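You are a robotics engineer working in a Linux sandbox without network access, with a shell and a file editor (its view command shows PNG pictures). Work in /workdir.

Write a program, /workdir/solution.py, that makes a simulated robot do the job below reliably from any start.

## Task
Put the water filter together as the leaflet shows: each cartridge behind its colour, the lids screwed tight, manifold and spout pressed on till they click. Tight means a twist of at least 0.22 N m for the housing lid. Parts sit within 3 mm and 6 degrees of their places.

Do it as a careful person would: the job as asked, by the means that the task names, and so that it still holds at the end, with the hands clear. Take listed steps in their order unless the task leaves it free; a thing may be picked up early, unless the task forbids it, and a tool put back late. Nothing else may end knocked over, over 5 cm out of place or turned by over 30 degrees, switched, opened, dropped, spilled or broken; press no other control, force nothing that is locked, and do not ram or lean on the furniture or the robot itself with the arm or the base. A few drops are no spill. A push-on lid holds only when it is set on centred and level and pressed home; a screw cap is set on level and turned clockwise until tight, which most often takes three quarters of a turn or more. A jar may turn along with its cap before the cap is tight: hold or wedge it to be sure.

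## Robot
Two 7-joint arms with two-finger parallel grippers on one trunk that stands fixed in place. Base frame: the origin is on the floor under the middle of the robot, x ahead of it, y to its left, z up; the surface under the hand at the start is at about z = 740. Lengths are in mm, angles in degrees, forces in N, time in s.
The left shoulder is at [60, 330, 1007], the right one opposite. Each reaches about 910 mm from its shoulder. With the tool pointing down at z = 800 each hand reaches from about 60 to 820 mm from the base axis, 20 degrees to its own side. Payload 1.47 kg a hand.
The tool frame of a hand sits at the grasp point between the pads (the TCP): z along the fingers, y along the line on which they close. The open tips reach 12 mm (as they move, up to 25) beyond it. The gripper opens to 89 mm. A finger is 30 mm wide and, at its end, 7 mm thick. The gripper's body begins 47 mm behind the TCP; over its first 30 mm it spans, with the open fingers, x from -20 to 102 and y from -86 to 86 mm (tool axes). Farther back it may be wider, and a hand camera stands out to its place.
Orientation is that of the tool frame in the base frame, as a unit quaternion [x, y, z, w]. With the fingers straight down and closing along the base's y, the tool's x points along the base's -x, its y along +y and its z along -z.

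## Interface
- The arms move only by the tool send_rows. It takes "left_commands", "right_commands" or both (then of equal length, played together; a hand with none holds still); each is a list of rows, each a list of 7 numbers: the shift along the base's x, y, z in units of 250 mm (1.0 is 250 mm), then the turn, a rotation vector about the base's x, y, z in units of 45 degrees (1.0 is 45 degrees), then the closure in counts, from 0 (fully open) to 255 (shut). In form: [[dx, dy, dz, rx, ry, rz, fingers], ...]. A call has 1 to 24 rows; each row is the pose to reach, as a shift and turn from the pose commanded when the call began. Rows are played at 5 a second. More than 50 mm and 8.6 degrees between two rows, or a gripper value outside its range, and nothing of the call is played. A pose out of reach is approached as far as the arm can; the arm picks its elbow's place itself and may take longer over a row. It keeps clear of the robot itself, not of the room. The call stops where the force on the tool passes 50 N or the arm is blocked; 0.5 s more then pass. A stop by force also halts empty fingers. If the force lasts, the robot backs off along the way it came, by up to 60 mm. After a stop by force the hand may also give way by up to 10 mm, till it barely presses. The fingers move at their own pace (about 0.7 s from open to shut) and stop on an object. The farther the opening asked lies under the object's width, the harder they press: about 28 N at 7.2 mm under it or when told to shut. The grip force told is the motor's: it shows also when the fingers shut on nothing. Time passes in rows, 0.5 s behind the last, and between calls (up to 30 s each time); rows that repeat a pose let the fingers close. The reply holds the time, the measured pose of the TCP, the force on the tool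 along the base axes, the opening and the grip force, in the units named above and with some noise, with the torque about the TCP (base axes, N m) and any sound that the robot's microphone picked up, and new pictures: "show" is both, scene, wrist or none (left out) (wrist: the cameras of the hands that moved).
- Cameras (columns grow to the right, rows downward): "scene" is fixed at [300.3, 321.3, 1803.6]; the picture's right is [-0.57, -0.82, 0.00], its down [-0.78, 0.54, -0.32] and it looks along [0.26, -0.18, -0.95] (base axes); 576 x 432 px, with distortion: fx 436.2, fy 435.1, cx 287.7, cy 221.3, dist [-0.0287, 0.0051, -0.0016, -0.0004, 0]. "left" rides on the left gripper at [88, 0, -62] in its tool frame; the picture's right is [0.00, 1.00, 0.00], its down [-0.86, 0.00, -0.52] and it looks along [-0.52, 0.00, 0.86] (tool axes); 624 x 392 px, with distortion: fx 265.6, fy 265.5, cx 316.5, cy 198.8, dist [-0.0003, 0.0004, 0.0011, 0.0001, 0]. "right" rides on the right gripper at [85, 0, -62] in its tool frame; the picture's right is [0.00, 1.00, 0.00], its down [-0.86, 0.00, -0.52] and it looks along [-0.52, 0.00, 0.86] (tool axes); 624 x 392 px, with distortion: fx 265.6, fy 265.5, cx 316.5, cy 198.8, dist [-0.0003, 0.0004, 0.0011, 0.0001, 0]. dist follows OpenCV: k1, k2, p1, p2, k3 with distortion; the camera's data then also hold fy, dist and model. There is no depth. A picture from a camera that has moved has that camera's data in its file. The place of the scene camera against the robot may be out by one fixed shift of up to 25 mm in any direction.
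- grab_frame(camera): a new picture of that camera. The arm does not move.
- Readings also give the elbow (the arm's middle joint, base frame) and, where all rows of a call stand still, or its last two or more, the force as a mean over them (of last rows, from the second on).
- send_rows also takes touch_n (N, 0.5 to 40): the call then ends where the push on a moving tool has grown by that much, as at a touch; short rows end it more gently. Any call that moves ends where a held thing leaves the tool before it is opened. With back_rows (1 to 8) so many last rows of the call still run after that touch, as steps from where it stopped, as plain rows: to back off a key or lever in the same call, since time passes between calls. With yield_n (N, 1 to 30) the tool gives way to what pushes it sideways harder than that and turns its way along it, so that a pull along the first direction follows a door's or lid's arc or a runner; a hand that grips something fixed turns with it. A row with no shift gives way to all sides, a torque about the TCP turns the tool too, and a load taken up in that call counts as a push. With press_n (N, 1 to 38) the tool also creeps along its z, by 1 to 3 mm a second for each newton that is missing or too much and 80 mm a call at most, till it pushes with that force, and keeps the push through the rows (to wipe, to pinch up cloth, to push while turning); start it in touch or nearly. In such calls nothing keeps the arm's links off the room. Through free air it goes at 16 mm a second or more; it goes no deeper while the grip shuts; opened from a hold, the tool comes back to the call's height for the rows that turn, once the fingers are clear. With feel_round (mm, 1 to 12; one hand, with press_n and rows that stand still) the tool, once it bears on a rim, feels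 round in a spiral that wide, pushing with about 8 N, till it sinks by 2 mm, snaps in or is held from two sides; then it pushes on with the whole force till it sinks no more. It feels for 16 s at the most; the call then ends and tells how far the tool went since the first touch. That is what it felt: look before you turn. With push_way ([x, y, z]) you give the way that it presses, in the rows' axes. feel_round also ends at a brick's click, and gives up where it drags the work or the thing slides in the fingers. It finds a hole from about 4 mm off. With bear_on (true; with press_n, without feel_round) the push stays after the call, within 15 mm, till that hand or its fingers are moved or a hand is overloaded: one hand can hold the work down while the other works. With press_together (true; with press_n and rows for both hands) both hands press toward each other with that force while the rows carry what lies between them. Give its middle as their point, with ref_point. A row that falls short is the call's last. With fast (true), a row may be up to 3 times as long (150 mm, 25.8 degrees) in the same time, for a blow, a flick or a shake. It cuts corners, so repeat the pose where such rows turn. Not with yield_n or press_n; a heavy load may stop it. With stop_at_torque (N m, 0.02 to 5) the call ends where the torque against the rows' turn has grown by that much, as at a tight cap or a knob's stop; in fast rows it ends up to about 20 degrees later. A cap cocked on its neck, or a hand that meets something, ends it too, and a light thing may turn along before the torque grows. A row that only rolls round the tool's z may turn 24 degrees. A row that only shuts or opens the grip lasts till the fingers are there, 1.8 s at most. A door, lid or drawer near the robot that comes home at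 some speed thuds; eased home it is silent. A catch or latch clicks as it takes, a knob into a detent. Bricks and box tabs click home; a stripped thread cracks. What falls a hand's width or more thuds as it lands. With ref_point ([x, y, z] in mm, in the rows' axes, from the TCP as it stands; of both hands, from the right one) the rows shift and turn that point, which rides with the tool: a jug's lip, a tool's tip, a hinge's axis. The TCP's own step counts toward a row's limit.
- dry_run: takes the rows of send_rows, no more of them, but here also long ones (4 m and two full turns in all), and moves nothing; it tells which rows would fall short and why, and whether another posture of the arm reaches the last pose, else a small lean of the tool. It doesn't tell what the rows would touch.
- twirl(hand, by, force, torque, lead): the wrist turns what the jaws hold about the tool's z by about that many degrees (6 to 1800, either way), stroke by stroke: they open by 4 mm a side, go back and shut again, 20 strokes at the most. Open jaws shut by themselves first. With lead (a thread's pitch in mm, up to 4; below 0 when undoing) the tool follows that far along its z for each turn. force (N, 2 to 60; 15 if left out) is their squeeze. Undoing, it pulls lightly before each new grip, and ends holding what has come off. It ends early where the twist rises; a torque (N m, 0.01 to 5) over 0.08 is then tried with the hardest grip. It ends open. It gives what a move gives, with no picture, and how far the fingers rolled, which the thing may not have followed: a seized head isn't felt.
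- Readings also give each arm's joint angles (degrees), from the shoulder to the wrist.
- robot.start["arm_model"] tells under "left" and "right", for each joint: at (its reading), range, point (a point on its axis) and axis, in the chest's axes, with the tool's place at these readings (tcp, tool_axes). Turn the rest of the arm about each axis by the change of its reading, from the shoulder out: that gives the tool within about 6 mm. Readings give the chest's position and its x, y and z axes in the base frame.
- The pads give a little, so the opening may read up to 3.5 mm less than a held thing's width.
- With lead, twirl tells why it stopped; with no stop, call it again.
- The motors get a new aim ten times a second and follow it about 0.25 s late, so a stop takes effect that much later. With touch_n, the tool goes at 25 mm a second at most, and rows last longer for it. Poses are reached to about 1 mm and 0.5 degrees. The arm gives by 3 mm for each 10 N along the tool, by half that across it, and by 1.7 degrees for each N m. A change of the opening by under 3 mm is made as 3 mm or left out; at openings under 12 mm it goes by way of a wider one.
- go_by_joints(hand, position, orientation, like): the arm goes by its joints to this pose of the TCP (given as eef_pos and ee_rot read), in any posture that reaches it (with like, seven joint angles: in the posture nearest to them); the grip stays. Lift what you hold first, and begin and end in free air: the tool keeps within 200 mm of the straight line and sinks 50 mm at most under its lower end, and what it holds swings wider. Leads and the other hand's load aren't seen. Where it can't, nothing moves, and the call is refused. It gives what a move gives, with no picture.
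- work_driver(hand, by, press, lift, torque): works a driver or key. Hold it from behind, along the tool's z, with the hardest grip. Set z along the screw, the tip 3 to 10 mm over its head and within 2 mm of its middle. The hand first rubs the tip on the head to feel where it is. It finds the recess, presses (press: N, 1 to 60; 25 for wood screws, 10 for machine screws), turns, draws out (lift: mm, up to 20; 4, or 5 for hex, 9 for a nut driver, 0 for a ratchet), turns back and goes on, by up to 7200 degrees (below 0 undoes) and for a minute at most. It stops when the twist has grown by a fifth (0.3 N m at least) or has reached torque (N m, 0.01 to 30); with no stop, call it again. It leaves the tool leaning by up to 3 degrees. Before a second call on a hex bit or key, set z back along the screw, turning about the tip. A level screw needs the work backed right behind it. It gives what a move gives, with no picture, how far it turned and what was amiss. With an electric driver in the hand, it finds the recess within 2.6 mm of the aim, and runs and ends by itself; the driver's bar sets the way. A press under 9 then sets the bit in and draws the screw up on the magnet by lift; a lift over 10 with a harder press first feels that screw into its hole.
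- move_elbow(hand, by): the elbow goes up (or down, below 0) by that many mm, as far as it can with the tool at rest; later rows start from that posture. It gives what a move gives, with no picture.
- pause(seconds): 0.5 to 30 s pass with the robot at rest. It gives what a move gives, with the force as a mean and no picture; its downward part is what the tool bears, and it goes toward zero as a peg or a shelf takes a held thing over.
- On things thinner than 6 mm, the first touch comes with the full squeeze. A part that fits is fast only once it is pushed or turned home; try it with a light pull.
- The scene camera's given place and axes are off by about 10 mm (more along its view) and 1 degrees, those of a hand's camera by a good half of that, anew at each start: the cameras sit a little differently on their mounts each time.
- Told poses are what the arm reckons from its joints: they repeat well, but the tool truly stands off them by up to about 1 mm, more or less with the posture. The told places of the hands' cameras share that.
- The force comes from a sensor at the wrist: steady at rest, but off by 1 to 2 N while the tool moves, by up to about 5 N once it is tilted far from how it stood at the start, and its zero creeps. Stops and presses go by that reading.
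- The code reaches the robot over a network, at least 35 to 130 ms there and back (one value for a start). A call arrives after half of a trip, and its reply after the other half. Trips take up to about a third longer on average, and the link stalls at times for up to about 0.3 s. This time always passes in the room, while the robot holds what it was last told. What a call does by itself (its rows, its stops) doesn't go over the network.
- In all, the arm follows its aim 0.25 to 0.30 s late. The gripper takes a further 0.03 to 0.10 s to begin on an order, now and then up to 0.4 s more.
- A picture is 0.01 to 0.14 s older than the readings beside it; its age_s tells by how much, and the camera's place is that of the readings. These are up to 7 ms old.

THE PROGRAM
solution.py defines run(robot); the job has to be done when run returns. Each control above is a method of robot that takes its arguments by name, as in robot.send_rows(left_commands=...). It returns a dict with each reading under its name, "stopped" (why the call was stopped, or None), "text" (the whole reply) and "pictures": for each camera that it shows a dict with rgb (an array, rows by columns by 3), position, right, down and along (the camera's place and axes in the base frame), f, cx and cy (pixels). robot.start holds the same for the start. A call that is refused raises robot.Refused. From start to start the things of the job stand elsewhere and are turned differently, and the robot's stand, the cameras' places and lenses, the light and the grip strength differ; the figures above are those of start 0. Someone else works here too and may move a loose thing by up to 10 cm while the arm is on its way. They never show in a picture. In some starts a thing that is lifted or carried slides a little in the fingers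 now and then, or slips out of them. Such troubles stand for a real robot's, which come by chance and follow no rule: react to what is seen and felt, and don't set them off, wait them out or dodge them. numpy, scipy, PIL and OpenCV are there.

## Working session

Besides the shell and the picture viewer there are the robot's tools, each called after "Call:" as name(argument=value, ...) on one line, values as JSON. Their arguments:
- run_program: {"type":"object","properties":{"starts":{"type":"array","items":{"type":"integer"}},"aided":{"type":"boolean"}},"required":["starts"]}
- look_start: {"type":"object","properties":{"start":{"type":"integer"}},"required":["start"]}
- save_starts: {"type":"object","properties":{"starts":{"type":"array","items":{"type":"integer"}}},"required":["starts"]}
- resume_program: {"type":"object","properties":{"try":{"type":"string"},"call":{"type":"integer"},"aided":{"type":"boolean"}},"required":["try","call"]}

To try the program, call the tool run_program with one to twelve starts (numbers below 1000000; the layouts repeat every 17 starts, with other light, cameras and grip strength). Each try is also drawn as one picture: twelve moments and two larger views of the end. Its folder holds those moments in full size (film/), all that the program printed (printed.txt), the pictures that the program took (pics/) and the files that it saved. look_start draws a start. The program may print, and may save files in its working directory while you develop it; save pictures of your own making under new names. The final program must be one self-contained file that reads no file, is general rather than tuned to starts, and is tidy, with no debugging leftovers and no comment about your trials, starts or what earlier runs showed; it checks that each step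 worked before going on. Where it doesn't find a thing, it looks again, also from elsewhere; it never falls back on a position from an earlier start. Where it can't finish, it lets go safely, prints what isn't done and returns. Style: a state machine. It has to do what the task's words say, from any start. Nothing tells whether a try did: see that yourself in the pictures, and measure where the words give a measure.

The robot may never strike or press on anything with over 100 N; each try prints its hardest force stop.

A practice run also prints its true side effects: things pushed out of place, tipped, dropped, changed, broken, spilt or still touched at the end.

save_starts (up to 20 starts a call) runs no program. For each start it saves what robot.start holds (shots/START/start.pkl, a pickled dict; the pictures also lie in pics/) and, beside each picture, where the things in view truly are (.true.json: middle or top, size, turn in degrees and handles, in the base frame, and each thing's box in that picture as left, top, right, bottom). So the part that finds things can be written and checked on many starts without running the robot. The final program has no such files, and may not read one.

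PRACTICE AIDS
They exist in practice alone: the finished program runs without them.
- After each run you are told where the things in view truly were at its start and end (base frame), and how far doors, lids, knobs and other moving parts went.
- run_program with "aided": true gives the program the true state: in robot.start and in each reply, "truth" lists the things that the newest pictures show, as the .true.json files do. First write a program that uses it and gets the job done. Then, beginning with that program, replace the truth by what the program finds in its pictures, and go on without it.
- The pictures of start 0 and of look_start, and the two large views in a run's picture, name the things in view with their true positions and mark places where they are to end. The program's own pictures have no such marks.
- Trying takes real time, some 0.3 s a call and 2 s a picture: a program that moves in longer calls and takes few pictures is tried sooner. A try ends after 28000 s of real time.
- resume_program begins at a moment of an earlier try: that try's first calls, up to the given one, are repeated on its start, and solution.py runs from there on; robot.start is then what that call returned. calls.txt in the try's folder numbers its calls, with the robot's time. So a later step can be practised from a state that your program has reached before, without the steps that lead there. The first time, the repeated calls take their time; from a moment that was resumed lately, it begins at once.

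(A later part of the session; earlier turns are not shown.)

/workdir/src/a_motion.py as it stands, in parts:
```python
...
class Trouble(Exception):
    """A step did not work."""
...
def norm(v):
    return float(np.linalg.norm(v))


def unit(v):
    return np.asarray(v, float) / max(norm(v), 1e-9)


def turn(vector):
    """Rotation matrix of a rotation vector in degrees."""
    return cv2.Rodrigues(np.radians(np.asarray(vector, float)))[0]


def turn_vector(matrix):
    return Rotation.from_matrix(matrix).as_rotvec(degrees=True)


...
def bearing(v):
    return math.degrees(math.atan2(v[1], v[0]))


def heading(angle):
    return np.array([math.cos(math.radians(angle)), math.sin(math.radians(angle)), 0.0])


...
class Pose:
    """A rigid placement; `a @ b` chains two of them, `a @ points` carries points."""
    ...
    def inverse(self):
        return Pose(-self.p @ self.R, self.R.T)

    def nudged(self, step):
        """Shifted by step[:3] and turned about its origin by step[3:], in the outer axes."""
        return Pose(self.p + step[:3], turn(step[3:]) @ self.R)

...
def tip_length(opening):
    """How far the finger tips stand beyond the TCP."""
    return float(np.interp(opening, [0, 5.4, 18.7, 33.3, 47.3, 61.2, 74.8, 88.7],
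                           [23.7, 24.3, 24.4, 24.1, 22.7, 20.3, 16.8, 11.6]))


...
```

View /workdir/tmp/a.png

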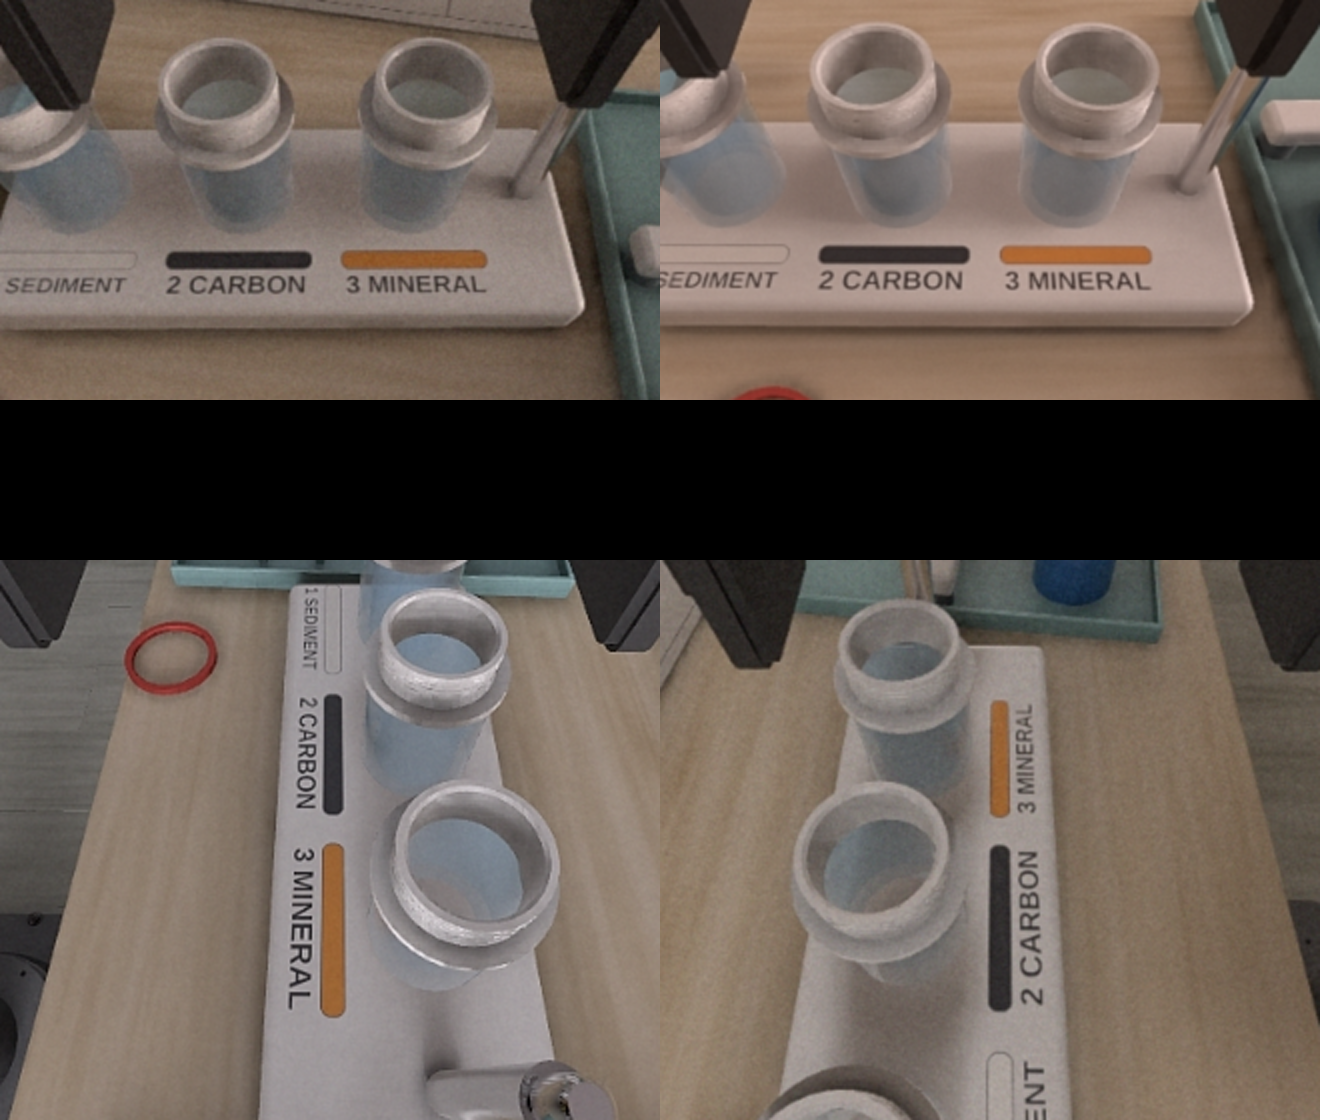

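```bash
cd /workdir && cat > src/b_vision.py <<'EOF'
from src.a_motion import *  # dev


def box_corners(low, high):
    return np.array(list(itertools.product(*zip(low, high))), float)


def gripper_pieces(opening):
    """The gripper as convex pieces in the tool frame: fingers and their links first."""
    half, tip = opening / 2, tip_length(opening)
    elbow = np.interp(opening, [0, 44, 88], [50, 71, 87]), -np.interp(opening, [0, 44, 88], [40, 48, 70])
    pieces = []
    for side in (1, -1):
        flip = np.array([1, side, 1])
        pieces.append(flip * box_corners([-15, half, tip - 10], [15, half + 7, tip]))
        pieces.append(flip * box_corners([-15, half, tip - 42], [15, half + 14, tip - 10]))
        pieces.append(flip * np.array([(x, *corner) for x in (-12, 12) for corner in
                                       ((half + 15, tip - 40), elbow, (50, elbow[1] - 25), (half - 2, -47),
                                        (half, tip - 40))]))
    pieces.append(box_corners([-30, -54, -160], [32, 54, -47]))
    pieces.append(box_corners([74, -14, -100], [112, 14, -62]))
    pieces.append(box_corners([-58, -18, -120], [-30, 18, -80]))
    return pieces


# ---------------------------------------------------------------------------------------------
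# Pictures
# ---------------------------------------------------------------------------------------------

def ramp(x, low, high):
    return np.clip((x - low) / (high - low), 0, 1)


class View:
    """A hand camera's picture, with the tool's pose when it was taken."""

    def __init__(self, picture, arm):
        self.arm, self.opening = arm, arm.opening
        axes = np.array([picture['right'], picture['down'], picture['along']], float).T
        self.tool = Pose(arm.pose.p, Rotation.from_matrix(axes @ CAMERA.R.T).as_matrix())
        self.rgb = cv2.GaussianBlur(np.asarray(picture['rgb'], np.float32), (0, 0), 0.6)
        self.focus = np.array([picture['f'], picture.get('fy', picture['f'])], float)
        self.middle = np.array([picture['cx'], picture['cy']], float)
        self.distortion = np.array(picture.get('dist', np.zeros(5)), float)
        self.maps = {}

    @property
    def camera(self):
        return self.tool @ self.arm.camera

    def pixels(self, points):
        """Where points given in the camera's frame show in the picture."""
        depth = np.maximum(points[..., 2], 1.0)
        x, y = np.clip(points[..., 0] / depth, -3, 3), np.clip(points[..., 1] / depth, -3, 3)
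        k1, k2, p1, p2, _ = self.distortion
        r2 = x * x + y * y
        scale = 1 + r2 * (k1 + k2 * r2)
        return np.stack([x * scale + 2 * p1 * x * y + p2 * (r2 + 2 * x * x),
                         y * scale + 2 * p2 * x * y + p1 * (r2 + 2 * y * y)], -1) * self.focus + self.middle

    def project(self, points):
        return self.pixels(self.camera.inverse() @ points)

    def sample(self, image, pixels):
        flat = pixels.reshape(-1, 2).astype(np.float32)
        padded = np.resize(flat, (-(-len(flat) // 512), 512, 2))
        values = cv2.remap(image, padded, None, cv2.INTER_LINEAR)
        return values.reshape(-1, *image.shape[2:])[:len(flat)].reshape(pixels.shape[:-1] + image.shape[2:])

    def map(self, name):
        """How far each pixel is of a colour, from 0 to 1; 'clear' is 0 where the fingers hide."""
        if name not in self.maps:
            self.maps[name] = self.unhidden() if name == 'clear' else self.colour(name)
        return self.maps[name]

    def unhidden(self):
        clear = np.zeros(self.rgb.shape[:2], np.float32)
        clear[3:-3, 3:-3] = 1
        for piece in gripper_pieces(self.opening)[:6]:
            hull = cv2.convexHull(self.pixels(self.arm.camera.inverse() @ piece).astype(np.int32))
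            cv2.fillConvexPoly(clear, hull, 0)
            cv2.polylines(clear, [hull], True, 0, 5)
        return clear


def level_grid(middle, radius, step):
    """Points on a level square; rows run along y and columns along x."""
    span = np.arange(-radius, radius + step / 2, step)
    return middle + span[None, :, None] * X + span[:, None, None] * Y


# ---------------------------------------------------------------------------------------------
# Fitting outlines to edges
# ---------------------------------------------------------------------------------------------
# An outline is an array with one row for each point: its place, and the way the edge runs there.

def circle(middle, radius, count=32, facing=0.0, spread=180.0):
    angles = np.radians(facing + spread * (2 * (np.arange(count) + 0.5) / count - 1))
    c, s = np.cos(angles), np.sin(angles)
    return np.c_[np.add(middle, radius * np.c_[c, s, 0 * c]), -s, c, 0 * c]


def line(a, b, count=8):
    return np.c_[np.linspace(a, b, count), np.tile(unit(np.subtract(b, a)), (count, 1))]


def flanks(foot, radius, height, eye, count=8):
    """The two lines along which an upright cylinder is seen to end."""
    way = eye - foot
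    half = math.degrees(math.acos(min(radius / max(norm(way[:2]), 1e-6), 1.0)))
    ends = [foot + radius * heading(bearing(way) + sign * half) for sign in (1, -1)]
    return np.vstack([line(end, end + Z * height, count) for end in ends])


def find_edges(view, place, outline, reach, image):
    """The strongest edge across each point of an outline, within `reach` pixels."""
    points = outline[:, :3]
    at = view.pixels(place @ points)
    along = view.pixels(place @ (points + 0.1 * outline[:, 3:])) - at
    along /= np.maximum(np.linalg.norm(along, axis=1, keepdims=True), 1e-9)
    across = along[:, ::-1] * [-1, 1]
    offsets = np.arange(-reach - 1, reach + 1.01, 0.5)
    spots = at[:, None] + offsets[:, None] * across[:, None]
    profile = sum(view.sample(image, spots + k * along[:, None]) for k in (-1, 0, 1)) / 3
    profile = profile.reshape(len(at), len(offsets), -1)
    slope = np.linalg.norm(profile[:, 2:] - profile[:, :-2], axis=2)
    before, here, after = slope[:, :-2], slope[:, 1:-1], slope[:, 2:]
    offsets = offsets[2:-2]
    worth = here * ((here >= before) & (here > after)) * np.exp(-0.7 * (offsets / reach) ** 2)
    rows, best = np.arange(len(at)), worth.argmax(1)
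    before, here, after = before[rows, best], here[rows, best], after[rows, best]
    offset = offsets[best] + 0.25 * (after - before) / np.maximum(2 * here - before - after, 1e-6)
    seen = view.sample(view.map('clear'), at) > 0.5
    found = seen & (worth[rows, best] > 2.5)
    return points[found], (at + offset[:, None] * across)[found], across[found], seen.sum()


def fit(placing, spread, outline, views, reaches=(5, 3, 2, 1.5), image=lambda view: view.rgb):
    """Adjusts some unknowns until an outline lies on the pictures' edges.

    placing(x, view) is the thing's pose in that view's camera, spread the doubt of each unknown
    and outline(eye) the thing's edges as seen from a point in its own frame. Gives the unknowns
    and the share of the outline that lies on an edge.
    """
    spread = np.array(spread, float)
    free = np.eye(len(spread))[spread > 0] * spread
    y = np.zeros(len(free))

    def misses(y):
        return np.concatenate([((view.pixels(placing(y @ free, view) @ points) - at) * across).sum(1)
                               for view, (points, at, across, _) in zip(views, edges)])

    for reach in reaches:
        places = [placing(y @ free, view) for view in views]
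        edges = [find_edges(view, place, outline(place.inverse().p), reach, image(view))
                 for view, place in zip(views, places)]
        scale = 0.25 * reach
        for _ in range(5):
            miss = misses(y)
            slopes = np.array([misses(y + 1e-3 * e) - miss for e in np.eye(len(y))]) / 1e-3
            weighted = slopes / (1 + (miss / scale) ** 2)
            y = y - np.linalg.solve(weighted @ slopes.T + np.eye(len(y)), weighted @ miss + y)
    seen = sum(edge[3] for edge in edges)
    return y @ free, np.sum(np.abs(misses(y)) < 0.7) / max(seen, 30)


def refine(pose, spread, outline, views, **options):
    """Fits the pose of a thing at rest."""
    step, quality = fit(lambda x, view: view.camera.inverse() @ pose.nudged(x), spread, outline, views, **options)
    return pose.nudged(step), quality
EOF
cat > src/c_base.py <<'EOF'
from src.b_vision import *  # dev


# ---------------------------------------------------------------------------------------------
# The base: x runs toward the riser, y away from the labels
# ---------------------------------------------------------------------------------------------

SLOTS = (-105.0, -20.0, 65.0)
AXIS_Y, RISER_X = 7.0, 125.0
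LABEL_Y, LABEL_Z = -33.0, 30.4
NECK_TOP, FLANGE_TOP = 112.5, 96.0


def label_outline(eye=None):
    """The black and the orange bar."""
    parts = []
    for x in SLOTS[1:]:
        for sign in (1, -1):
            y = LABEL_Y + 4.85 * sign
            parts.append(line([x - 30, y, LABEL_Z], [x + 30, y, LABEL_Z], 10))
            parts.append(circle([x + 30.65 * sign, LABEL_Y, LABEL_Z], 4.85, 5, 90 - 90 * sign, 25))
    return np.vstack(parts)


def bare_base_outline(eye):
    parts = [label_outline()]
    for x in SLOTS:
        middle = np.array([x, AXIS_Y, NECK_TOP])
        parts += [circle(middle, 19.75, 28), circle(middle, 22.75, 14, bearing(middle - eye), 70)]
    return np.vstack(parts)


def spot_base(view, around, radius):
    """Rough poses of the base: wherever a black and an orange bar lie in line on something pale."""
    step = 1.5
    grid = level_grid(np.array([around[0], around[1], TABLE + LABEL_Z]), radius, step)
    plan = view.sample(view.rgb, view.project(grid))
    blue = plan[..., 2]
    ground = cv2.morphologyEx(blue, cv2.MORPH_CLOSE, cv2.getStructuringElement(cv2.MORPH_ELLIPSE, (13, 13)))
    marks = cv2.morphologyEx((blue < 0.62 * ground).astype(np.uint8), cv2.MORPH_OPEN, np.ones((3, 3)))
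    count, labels, stats, _ = cv2.connectedComponentsWithStats(marks)
    bars = []
    for k in range(1, count):
        if 350 < stats[k, cv2.CC_STAT_AREA] * step ** 2 < 1200:
            points = grid[labels == k]
            spreads, axes = np.linalg.eigh(np.cov(points.T))
            if 16 < math.sqrt(spreads[2]) < 25 and spreads[1] < 20:
                colour = plan[labels == k].mean(0)
                bars.append((points.mean(0), axes[:, 2], colour[0] / colour[2]))
    poses = []
    for (black, a, dull), (orange, b, bright) in itertools.permutations(bars, 2):
        way = unit(orange - black)
        if 74 < norm(orange - black) < 96 and min(abs(way @ a), abs(way @ b)) > 0.98 and bright > 1.6 * dull:
            labels = Pose((black + orange) / 2, turn(Z * bearing(way)))
            poses.append(labels @ Pose([-np.mean(SLOTS[1:]), -LABEL_Y, -LABEL_Z]))
    return poses


def calibrate(arm, views, base):
    """Finds how the hand's camera really sits, and the base, from several views of the base."""
    edges = []
    for view in views:
        for rough in spot_base(view, base.p, 220)[:1]:
            pose, quality = refine(rough, (6, 6, 15, 0, 0, 2), label_outline, [view])
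            if quality > 0.6:
                points = label_outline()[:, :3]
                edges.append((view, points, view.project(pose @ points)))
    if len(edges) < 3:
        raise Trouble('the base is not seen well enough')
    spread = np.array([20, 20, 0, 0, 0, 3, 10, 10, 10, 0.7, 0.7, 0.7])
    camera = arm.camera

    def placing(x, view):
        return (view.tool @ camera.nudged(x[6:])).inverse() @ base.nudged(x[:6])

    def misses(y):
        return np.concatenate([(view.pixels(placing(y * spread, view) @ points) - at).ravel() / 5
                               for view, points, at in edges] + [y])

    x = least_squares(misses, np.zeros(12), loss='soft_l1').x * spread
    base, camera = base.nudged(x[:6]), camera.nudged(x[6:])
    x, quality = fit(placing, spread / 2, bare_base_outline, views, (3, 2, 1.5, 1.5))
    arm.camera = camera.nudged(x[6:])
    return base.nudged(x[:6]), quality
EOF
cat > dev.py <<'EOF'
import pickle, glob, os, time
from src.c_base import *
DATA = {8: 'runs/019_start8', **{s: f'runs/020_start{s}' for s in (1, 3, 6, 9, 11, 12, 14)}}
def load(f, arm):
    d = pickle.load(open(f, 'rb'))
    arm.readings.update({arm.name + '_eef_pos': d['tcp'], arm.name + '_ee_rot': d['quat'], arm.name + '_opening': d.get('opening', 88.7)})
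    v = View(d, arm); v.truth = d.get('truth'); v.raw = d['rgb']; v.name = f; return v
def true(v, name): return [t for t in v.truth if name in t['name']]
def draw(v, pts, sc=3, pad=15, box=None, col=(0, 255, 255), cam=False):
    uv = v.pixels(pts[:, :3]) if cam else v.project(pts[:, :3])
    lo = np.clip(uv.min(0) - pad, 0, [600, 370]).astype(int); hi = np.clip(uv.max(0) + pad, lo + 10, [624, 392]).astype(int)
    if box: lo, hi = np.array(box[:2]), np.array(box[2:])
    im = cv2.resize(np.clip(v.raw[lo[1]:hi[1], lo[0]:hi[0], ::-1] * 1.3, 0, 255).astype(np.uint8), None, fx=sc, fy=sc, interpolation=cv2.INTER_CUBIC)
    for u in uv: cv2.circle(im, tuple(int(k) for k in ((u - lo + .5) * sc - .5)), 1, col, -1)
    return np.ascontiguousarray(im[::-1, ::-1])
def sheet(ims, cols, out='tmp/a.png'):
    H = max(i.shape[0] for i in ims); W = max(i.shape[1] for i in ims)
    ims = [cv2.copyMakeBorder(i, 0, H - i.shape[0], 0, W - i.shape[1], 0) for i in ims]
    while len(ims) % cols: ims.append(np.zeros_like(ims[0]))
    cv2.imwrite(out, np.vstack([np.hstack(ims[i:i + cols]) for i in range(0, len(ims), cols)]))
def shown(pose, outline, v):
    return pose @ outline(pose.inverse() @ v.camera.p)[:, :3]
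EOF
cat > t.py <<'EOF'
from dev import *
out={}
for s,d in DATA.items():
    for h in ('left','right'):
        arm=Arm(None,h,{}); t0=time.time()
        sv=load(f'{d}/{h[0]}_sv{0 if h=="left" else 1}.pkl',arm); b=true(sv,'filter base')[0]
        P=spot_base(sv,[550,80],350)
        views=[load(f'{d}/{h[0]}_cal{k}.pkl',arm) for k in range(5)]
        n=[len(spot_base(v,b['centre'],220)) for v in views]
        base,q=calibrate(arm,views,P[0] if P else Pose([*b['centre'][:2],740],turn(Z*b['yaw'])))
        print(s,h[0],len(P),n,(P[0].p[:2]-b['centre'][:2]).round() if P else '',(base.p[:2]-b['centre'][:2]).round(1),round(bearing(base.R[:,0])-b['yaw'],1),round(q,2),arm.camera.p.round(1),turn_vector(arm.camera.R@CAMERA.R.T).round(2),round(time.time()-t0,1))
        out[s,h]=(arm.camera,base)
pickle.dump(out,open('tmp/cal.pk','wb'))
EOF
python t.py
```

```text
8 l 1 [1, 1, 1, 1, 1] [ 2. -4.] [ 2.3 -0.6] -0.2 0.75 [ 84.1  -0.4 -62.1] [-0.45  0.28 -0.14] 0.3
8 r 1 [1, 1, 1, 1, 1] [-4.  3.] [ 1.3 -0.3] 0.0 0.6 [ 79.6  -0.1 -55.5] [-0.01 -0.17  0.21] 0.3
1 l 1 [1, 1, 1, 1, 1] [-3.  3.] [ 2.8 -0.1] 0.2 0.74 [ 80.5  -0.6 -66.2] [-0.04  0.16  0.21] 0.3
1 r 1 [1, 1, 1, 1, 1] [-1. -4.] [ 2.2 -0.4] -0.4 0.74 [ 83.    3.1 -65.3] [ 0.29  0.05 -0.37] 0.3
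3 l 1 [1, 1, 1, 1, 1] [-6.  0.] [ 0.6 -0.7] -0.2 0.69 [ 83.   -0.9 -54.7] [-0.25 -0.73 -0.06] 0.3
3 r 1 [1, 1, 1, 1, 1] [-0. -7.] [ 1.  -0.2] -0.2 0.65 [ 86.8   0.2 -62. ] [-0.91  0.51  0.03] 0.3
6 l 1 [1, 1, 1, 1, 1] [-4. -6.] [ 2.  -0.4] -0.6 0.72 [ 84.8   3.2 -70.3] [-0.24 -0.37 -0.18] 0.3
6 r 0 [1, 1, 1, 1, 1]  [ 1.5 -0.4] -0.3 0.73 [ 80.6  -0.4 -56.7] [-0.07 -0.37  0.09] 0.3
9 l 1 [1, 1, 1, 1, 1] [-5.  3.] [1.8 0.6] -0.8 0.81 [ 80.7  -2.8 -59.7] [ 0.07 -0.15  0.03] 0.3
9 r 1 [1, 1, 1, 1, 1] [-9.  3.] [1.3 0.5] -0.5 0.73 [ 80.5  -7.3 -62.1] [-0.47 -0.25  0.44] 0.3
11 l 1 [1, 1, 1, 1, 1] [-13.   3.] [ 2.1 -0.8] -0.2 0.72 [ 73.1  -2.3 -57.4] [ 0.19 -0.39 -0.14] 0.3
11 r 1 [1, 1, 1, 1, 1] [ 1. -3.] [ 1.5 -1.1] -0.1 0.74 [ 86.8   0.7 -63.7] [-0.12 -0.01 -0.04] 0.3
12 l 1 [1, 1, 1, 1, 1] [-6. -3.] [ 2.  -1.2] -0.4 0.75 [ 74.6   0.4 -55.2] [-0.09  0.15  0.03] 0.3
12 r 1 [1, 1, 1, 1, 1] [7. 4.] [ 2.2 -0.4] -0.0 0.65 [ 87.8   0.1 -56.1] [0.   0.22 0.12] 0.3
14 l 1 [1, 1, 1, 1, 1] [-3. -1.] [2.4 0.3] -0.4 0.79 [ 83.2  -1.9 -66.2] [-0.73 -0.19  0.33] 0.3
14 r 1 [1, 1, 1, 1, 1] [-9. -8.] [2.  0.4] -0.7 0.78 [ 78.3   7.4 -61.4] [-0.02 -0.4  -0.16] 0.3
```

```bash
cd /workdir && cat > t.py <<'EOF'
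from dev import *
import src.c_base as B
cal=pickle.load(open('tmp/cal.pk','rb'))
def model(g):
    L,W,ly,lz,ri,ro,nz,du,pitch=g
    def outline(eye):
        parts=[]
        for x in (-20,-20+pitch):
            for sign in (1,-1):
                y=ly+W/2*sign
                parts.append(line([x+du-30,y,lz],[x+du+30,y,lz],10)); parts.append(circle([x+du+(L/2-4.85)*sign,ly,lz],4.85,5,90-90*sign,25))
        for x in (-20-pitch,-20,-20+pitch):
            m=np.array([x,7,nz]); parts+=[circle(m,ri,28),circle(m,ro,14,bearing(m-eye),70)]
        return np.vstack(parts)
    return outline
g0=np.array([71,9.7,-33,30.4,19.75,22.75,112.5,0,85.]); res=[]; ims=[]
import src.b_vision as V
for (s,h),(cam,base) in cal.items():
    arm=Arm(None,h,{}); arm.camera=cam; views=[load(f'{DATA[s]}/{h[0]}_cal{k}.pkl',arm) for k in range(5)]
    obs=[]
    for v in views:
        pl=v.camera.inverse()@base; eye=pl.inverse().p; o=model(g0)(eye)
        p,at,ac,_=find_edges(v,pl,o,1.5,v.rgb); idx=[np.flatnonzero((o[:,:3]==q).all(1))[0] for q in p]; obs.append((eye,idx,at,ac))
    sp=np.array([5,5,0,0,0,1,5,5,5,.5,.5,.5, 1,1,1,0,1,1,3,1,0])
    def r(y):
        x=y*sp; o=model(g0+x[12:])
        return np.concatenate([((v.pixels((v.tool@cam.nudged(x[6:12])).inverse()@base.nudged(x[:6])@o(e)[i,:3])-at)*ac).sum(1) for v,(e,i,at,ac) in zip(views,obs)]+[y*.1])
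    sol=least_squares(r,np.zeros(21),loss='cauchy',f_scale=.4); x=sol.x*sp
    print(s,h[0],(g0+x[12:]).round(2),x[6:9].round(1),np.median(abs(sol.fun)).round(2)); res.append(g0+x[12:])
    if s in(3,8) and h=='right':
        for v in (views[1],views[3]): ims.append(draw(v,shown(base,bare_base_outline,v),3,box=(200,40,440,300)))
print(np.mean(res,0).round(2),np.std(res,0).round(2)); sheet(ims[:2],2)
EOF
python t.py
```

```text
8 l [ 7.1130e+01  9.7000e+00 -3.3120e+01  3.0400e+01  1.9420e+01  2.3660e+01
  1.1145e+02 -2.0000e-02  8.5000e+01] [-0.2 -1.   0. ] 0.24
8 r [ 70.73   9.44 -33.4   30.4   19.39  23.76 111.58   0.22  85.  ] [-0.3  1.6  0.2] 0.33
1 l [ 70.86   9.69 -32.84  30.4   19.55  23.63 112.04  -0.41  85.  ] [-0.1 -0.2 -0.1] 0.28
1 r [ 71.23   9.63 -33.14  30.4   19.56  23.42 112.01  -0.41  85.  ] [-0.2 -2.1 -0.4] 0.29
3 l [ 70.75   9.37 -33.33  30.4   19.52  23.68 111.44  -0.68  85.  ] [ 0.2 -1.2  0.8] 0.29
3 r [ 70.41   9.16 -33.33  30.4   19.36  23.77 111.7   -0.55  85.  ] [-0.5 -0.7  0.4] 0.27
6 l [ 70.75   9.67 -33.09  30.4   19.5   23.4  111.3   -0.41  85.  ] [-0.1 -1.   0.9] 0.28
6 r [ 70.93   9.57 -33.16  30.4   19.42  23.63 111.49  -0.27  85.  ] [-0.  -0.9  0.2] 0.23
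9 l [ 70.56   9.34 -33.11  30.4   19.61  23.46 111.84   0.49  85.  ] [-0.1 -0.9 -0.1] 0.22
9 r [ 70.79   9.46 -33.    30.4   19.58  23.53 112.13   0.33  85.  ] [0.1 0.6 0. ] 0.28
11 l [ 70.9    9.45 -33.47  30.4   19.77  22.95 111.79  -0.93  85.  ] [-0.  -0.9  0.6] 0.28
11 r [ 70.86   9.54 -33.41  30.4   19.77  22.99 111.52  -0.78  85.  ] [ 0.1 -1.2  1.1] 0.27
12 l [ 71.26   9.62 -33.17  30.4   19.84  23.11 112.26  -0.67  85.  ] [ 0.3 -0.9  0.1] 0.28
12 r [ 70.69   9.47 -33.22  30.4   19.74  23.13 111.79  -0.54  85.  ] [-0.3 -0.4  0.3] 0.29
14 l [ 71.     9.56 -33.06  30.4   19.44  23.62 112.32   0.21  85.  ] [-0.3  0.1 -1.1] 0.24
14 r [ 7.0980e+01  9.6600e+00 -3.2970e+01  3.0400e+01  1.9390e+01  2.3560e+01
  1.1178e+02  1.0000e-01  8.5000e+01] [-0.1 -0.3 -0.3] 0.23
[ 70.86   9.52 -33.18  30.4   19.55  23.46 111.78  -0.27  85.  ] [0.22 0.14 0.17 0.   0.15 0.26 0.3  0.42 0.  ]
```

View /workdir/tmp/a.png

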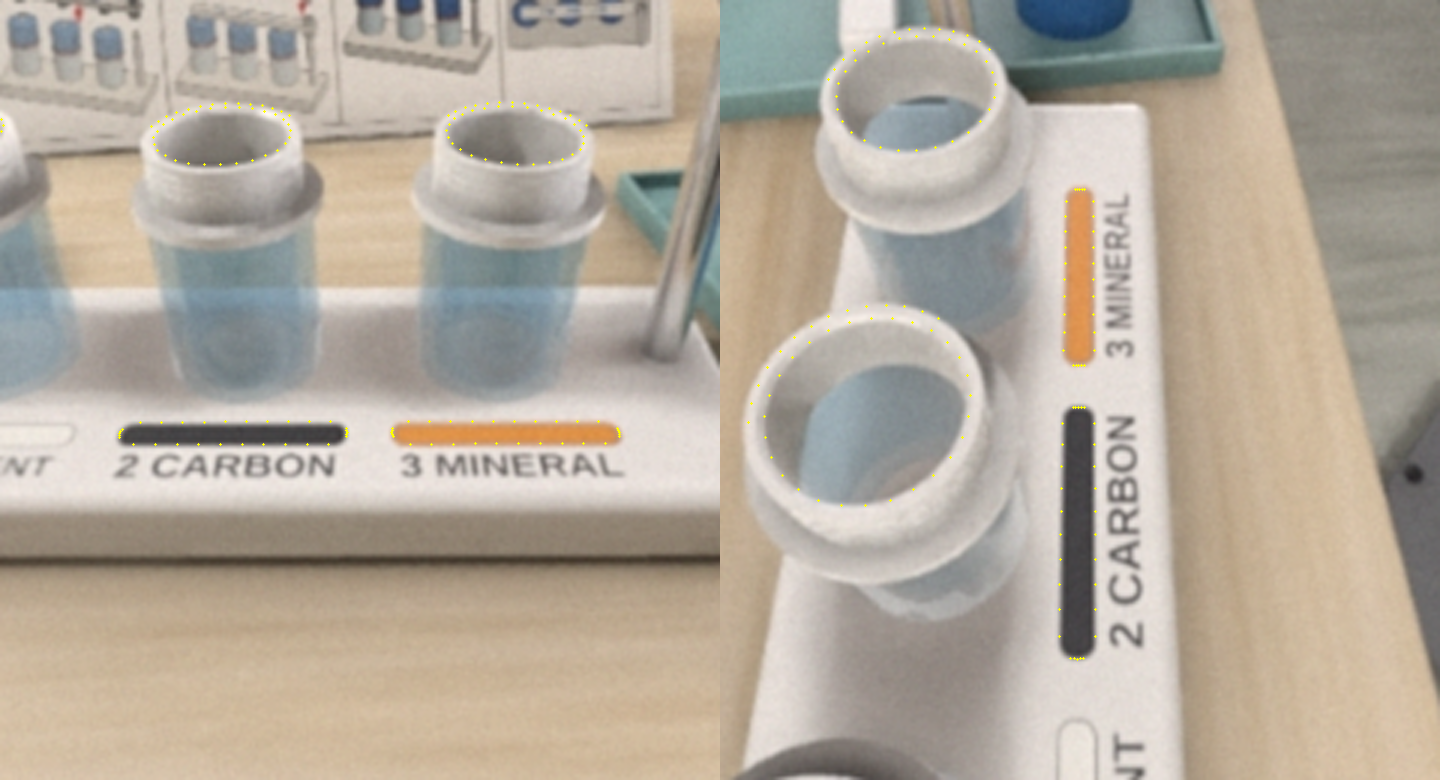

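```bash
cd /workdir && sed -i 's/LABEL_Y, LABEL_Z = -33.0, 30.4/LABEL_Y, LABEL_Z = -33.15, 30.4/; s/NECK_TOP, FLANGE_TOP = 112.5, 96.0/NECK_TOP, FLANGE_TOP = 112.0, 96.0/; s/4.85/4.78/g; s/19.75, 28/19.55, 28/; s/22.75, 14/23.45, 14/' src/c_base.py && cat > t.py <<'EOF'
from dev import *
cal=pickle.load(open('tmp/cal.pk','rb'))
np.set_printoptions(suppress=True,linewidth=200)
def st(c,w):
    c=c/w; c=np.median(c.reshape(-1,3),0); return f'({c[1]:.2f} {np.log(c[0]/c[1]):+.2f} {np.log(c[2]/c[1]):+.2f})'
for (s,h),(cam,base) in cal.items():
    arm=Arm(None,h,{}); arm.camera=cam; d=DATA[s]; L=lambda n:load(f'{d}/{h[0]}_{n}.pkl',arm)
    ws=[]
    for k in range(5):
        v=L(f'cal{k}'); ws.append(np.median(v.sample(v.rgb,v.project(base@np.array([[x,y,30] for x in np.arange(-55,100,5) for y in (-25,-52)]))),0))
    w=np.median(ws,0); v=L('cal0'); S=lambda v,P:v.sample(v.rgb,v.project(np.array(P,float)))
    print(s,h[0],w.round(),np.array(ws)[:,1].round(),'table',st(S(v,base@np.array([[x,-85,0] for x in range(-50,90,9)])),w),end=' ')
    if h=='left':
        for n in('sed','car','min'):
            v=L(n+'0'); t=[t for t in true(v,' cartridge') if t['name'][:3]==n][0]; c=np.array(t['centre']); b=bearing(v.camera.p-c)
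            print(n,st(S(v,[c+18.5*heading(b+a)+z*Z for a in range(-50,51,10) for z in(-20,0,20)]),w),'cap',st(S(v,circle(c+50*Z,13)[:,:3]),w),end=' ')
        print('hole',st(S(v,circle(c+50*Z,2)[:,:3]),w),end=' ')
        v=L('ring00'); r=v.rgb/w; m=(r[...,0]>2*r[...,1])&(r[...,1]<1.3*r[...,2])&(r[...,0]>.2); print('ring',st(v.rgb[m],w))
    else:
        v=L('man0'); t=true(v,'housing lid')[1]; c=np.array(t['centre']); m=true(v,'manifold')[0]; M=Pose(m['centre'],turn(Z*m['yaw']))
        print('lid',st(S(v,circle(c+12*Z,20)[:,:3]),w),'bar',st(S(v,M@np.array([[x,y,7] for x in range(-60,60,5) for y in(-8,8)])),w),'arrow',st(S(v,M@np.array([[-14,0,7],[-68,0,7]])),w),'tray',st(S(v,M@np.array([[x,40,-21] for x in range(-60,60,5)])),w))
EOF
python t.py
```

```text
8 l [176. 166. 159.] [164. 166. 174. 169. 164.] table (0.79 +0.07 -0.14) sed (0.79 -0.04 -0.00) cap (0.82 -0.03 +0.05) car (0.28 -0.03 +0.08) cap (0.76 -0.03 +0.05) min (0.53 +0.41 -0.57) cap (0.85 -0.03 +0.05) hole (0.12 +0.27 -0.10) ring (0.31 +0.83 -0.09)
8 r [174. 167. 163.] [167. 170. 152. 169. 165.] table (0.81 +0.06 -0.14) lid (0.50 -0.60 +0.45) bar (0.93 -0.01 +0.00) arrow (0.52 -0.59 +0.44) tray (0.67 -0.25 +0.01)
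1 l [152. 140. 133.] [133. 146. 137. 140. 145.] table (0.75 +0.08 -0.14) sed (0.74 -0.01 -0.02) cap (0.76 -0.03 +0.06) car (0.23 +0.01 +0.05) cap (0.73 -0.02 +0.06) min (0.43 +0.41 -0.63) cap (0.70 -0.03 +0.06) hole (0.05 +0.84 -0.47) ring (0.35 +0.84 -0.11)
1 r [135. 124. 118.] [112. 129. 129. 124. 123.] table (0.71 +0.09 -0.14) lid (0.52 -0.50 +0.45) bar (0.98 +0.01 +0.00) arrow (0.54 -0.52 +0.43) tray (0.69 -0.22 +0.00)
3 l [175. 164. 162.] [169. 160. 164. 169. 158.] table (0.80 +0.08 -0.13) sed (0.67 -0.04 -0.01) cap (0.67 -0.02 +0.04) car (0.29 -0.02 +0.07) cap (0.72 -0.03 +0.04) min (0.30 +0.42 -0.71) cap (0.70 -0.02 +0.04) hole (0.27 +0.04 +0.08) ring (0.34 +0.86 -0.11)
3 r [144. 136. 136.] [123. 136. 137. 136. 131.] table (0.71 +0.09 -0.12) lid (0.52 -0.60 +0.48) bar (0.99 -0.00 +0.03) arrow (0.55 -0.50 +0.45) tray (0.71 -0.23 +0.04)
6 l [204. 185. 176.] [192. 186. 184. 172. 185.] table (0.83 +0.08 -0.13) sed (0.92 -0.02 -0.00) cap (0.69 -0.02 +0.04) car (0.40 -0.02 +0.03) cap (0.75 -0.02 +0.05) min (0.44 +0.40 -0.57) cap (0.71 -0.02 +0.04) hole (0.06 +0.58 -0.38) ring (0.34 +0.81 -0.10)
6 r [178. 155. 145.] [142. 155. 155. 148. 161.] table (0.72 +0.08 -0.14) lid (0.57 -0.52 +0.43) bar (1.08 -0.01 +0.01) arrow (0.59 -0.50 +0.43) tray (0.77 -0.22 +0.01)
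9 l [193. 179. 172.] [181. 179. 176. 188. 168.] table (0.83 +0.07 -0.15) sed (0.70 -0.06 -0.01) cap (0.80 -0.04 +0.04) car (0.26 -0.01 +0.09) cap (0.80 -0.03 +0.05) min (0.37 +0.38 -0.66) cap (0.81 -0.04 +0.04) hole (0.07 +0.38 -0.10) ring (0.43 +0.75 -0.07)
9 r [173. 160. 153.] [157. 152. 165. 160. 177.] table (0.80 +0.08 -0.14) lid (0.44 -0.58 +0.46) bar (0.96 -0.00 +0.01) arrow (0.55 -0.59 +0.44) tray (0.70 -0.24 +0.02)
11 l [163. 149. 141.] [157. 148. 149. 136. 150.] table (0.82 +0.08 -0.14) sed (0.98 -0.02 +0.00) cap (0.61 -0.03 +0.04) car (0.43 -0.03 +0.06) cap (0.72 -0.03 +0.05) min (0.87 +0.35 -0.48) cap (0.69 -0.02 +0.04) hole (0.05 +0.59 -0.18) ring (0.33 +0.87 -0.12)
11 r [133. 121. 117.] [120. 121. 121. 126. 126.] table (0.75 +0.08 -0.14) lid (0.62 -0.58 +0.46) bar (1.17 -0.02 +0.02) arrow (0.66 -0.51 +0.45) tray (0.85 -0.23 +0.03)
12 l [153. 147. 148.] [136. 147. 138. 153. 151.] table (0.70 +0.09 -0.14) sed (0.67 -0.03 -0.01) cap (0.58 -0.03 +0.07) car (0.27 -0.02 +0.06) cap (0.64 -0.03 +0.07) min (0.72 +0.39 -0.53) cap (0.71 -0.03 +0.06) hole (0.10 +0.27 -0.08) ring (0.30 +0.87 -0.08)
12 r [140. 132. 131.] [128. 140. 132. 133. 132.] table (0.75 +0.09 -0.15) lid (0.56 -0.51 +0.44) bar (1.05 -0.00 +0.00) arrow (0.59 -0.52 +0.43) tray (0.75 -0.23 +0.01)
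14 l [160. 147. 140.] [146. 133. 150. 147. 149.] table (0.81 +0.08 -0.14) sed (0.62 -0.02 -0.04) cap (0.71 -0.04 +0.05) car (0.20 -0.01 -0.03) cap (0.73 -0.03 +0.05) min (0.50 +0.47 -0.68) cap (0.84 -0.03 +0.05) hole (0.08 +0.58 -0.50) ring (0.32 +0.85 -0.09)
14 r [185. 174. 169.] [174. 156. 174. 148. 180.] table (0.76 +0.09 -0.13) lid (0.48 -0.55 +0.43) bar (0.90 +0.01 -0.01) arrow (0.48 -0.54 +0.44) tray (0.65 -0.22 -0.00)
```

```bash
cd /workdir && cat >> dev.py <<'EOF'
def rect(v, O, A, B, ar, br, sc=4, grid=10):
    a = np.arange(ar[0], ar[1], 1 / sc); b = np.arange(br[1], br[0], -1 / sc)
    P = np.array(O, float) + a[None, :, None] * np.array(A, float) + b[:, None, None] * np.array(B, float)
    uv = v.project(P).astype(np.float32)
    im = np.ascontiguousarray(np.clip(cv2.remap(v.raw, uv, None, cv2.INTER_CUBIC)[:, :, ::-1] * 1.3, 0, 255).astype(np.uint8))
    for t in range(int(np.ceil(ar[0] / grid) * grid), ar[1], grid):
        x = int((t - ar[0]) * sc); cv2.putText(im, str(t), (x - 10, 10), 0, 0.35, (0, 255, 255), 1)
        for w in range(int(np.ceil(br[0] / grid) * grid), br[1], grid):
            y = int((br[1] - w) * sc); cv2.drawMarker(im, (x, y), (0, 0, 255), cv2.MARKER_CROSS, 3, 1); cv2.putText(im, str(w), (0, y + 4), 0, 0.35, (0, 255, 255), 1)
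    return im
def setup(s, h):
    cal = pickle.load(open('tmp/cal.pk', 'rb')); arm = Arm(None, h, {}); arm.camera, base = cal[s, h][:2]
    if len(cal[s, h]) > 2: arm.white = cal[s, h][2]
    return arm, base, lambda n: load(f'{DATA[s]}/{h[0]}_{n}.pkl', arm)
def tpose(t, z): return Pose([*t['centre'][:2], z], turn(Z * t['yaw']))
EOF
cat > t.py <<'EOF'
from dev import *
arm,base,L=setup(6,'left'); v=L('ring20'); T=tpose(true(v,'cartridge tray')[0],756)
a=rect(L('sv2'),T.p,T.R[:,0],T.R[:,1],(-150,150),(-150,150),2.2,20)
arm,base,L=setup(6,'right'); v=L('man1'); T=tpose(true(v,'lid tray')[0],746)
b=rect(v,T@[29,90,0],-T.R[:,0],Z,(-25,95),(-10,110),5.5)
M=tpose(true(v,'manifold')[0],774)
c=rect(L('man0'),M.p,M.R[:,0],M.R[:,1],(-105,140),(-20,20),5.39)
cv2.imwrite('tmp/a.png',np.vstack([np.hstack([a,b])[:,:1320],c[:,:1320]]))
EOF
python t.py
```

```text
(no output)
```

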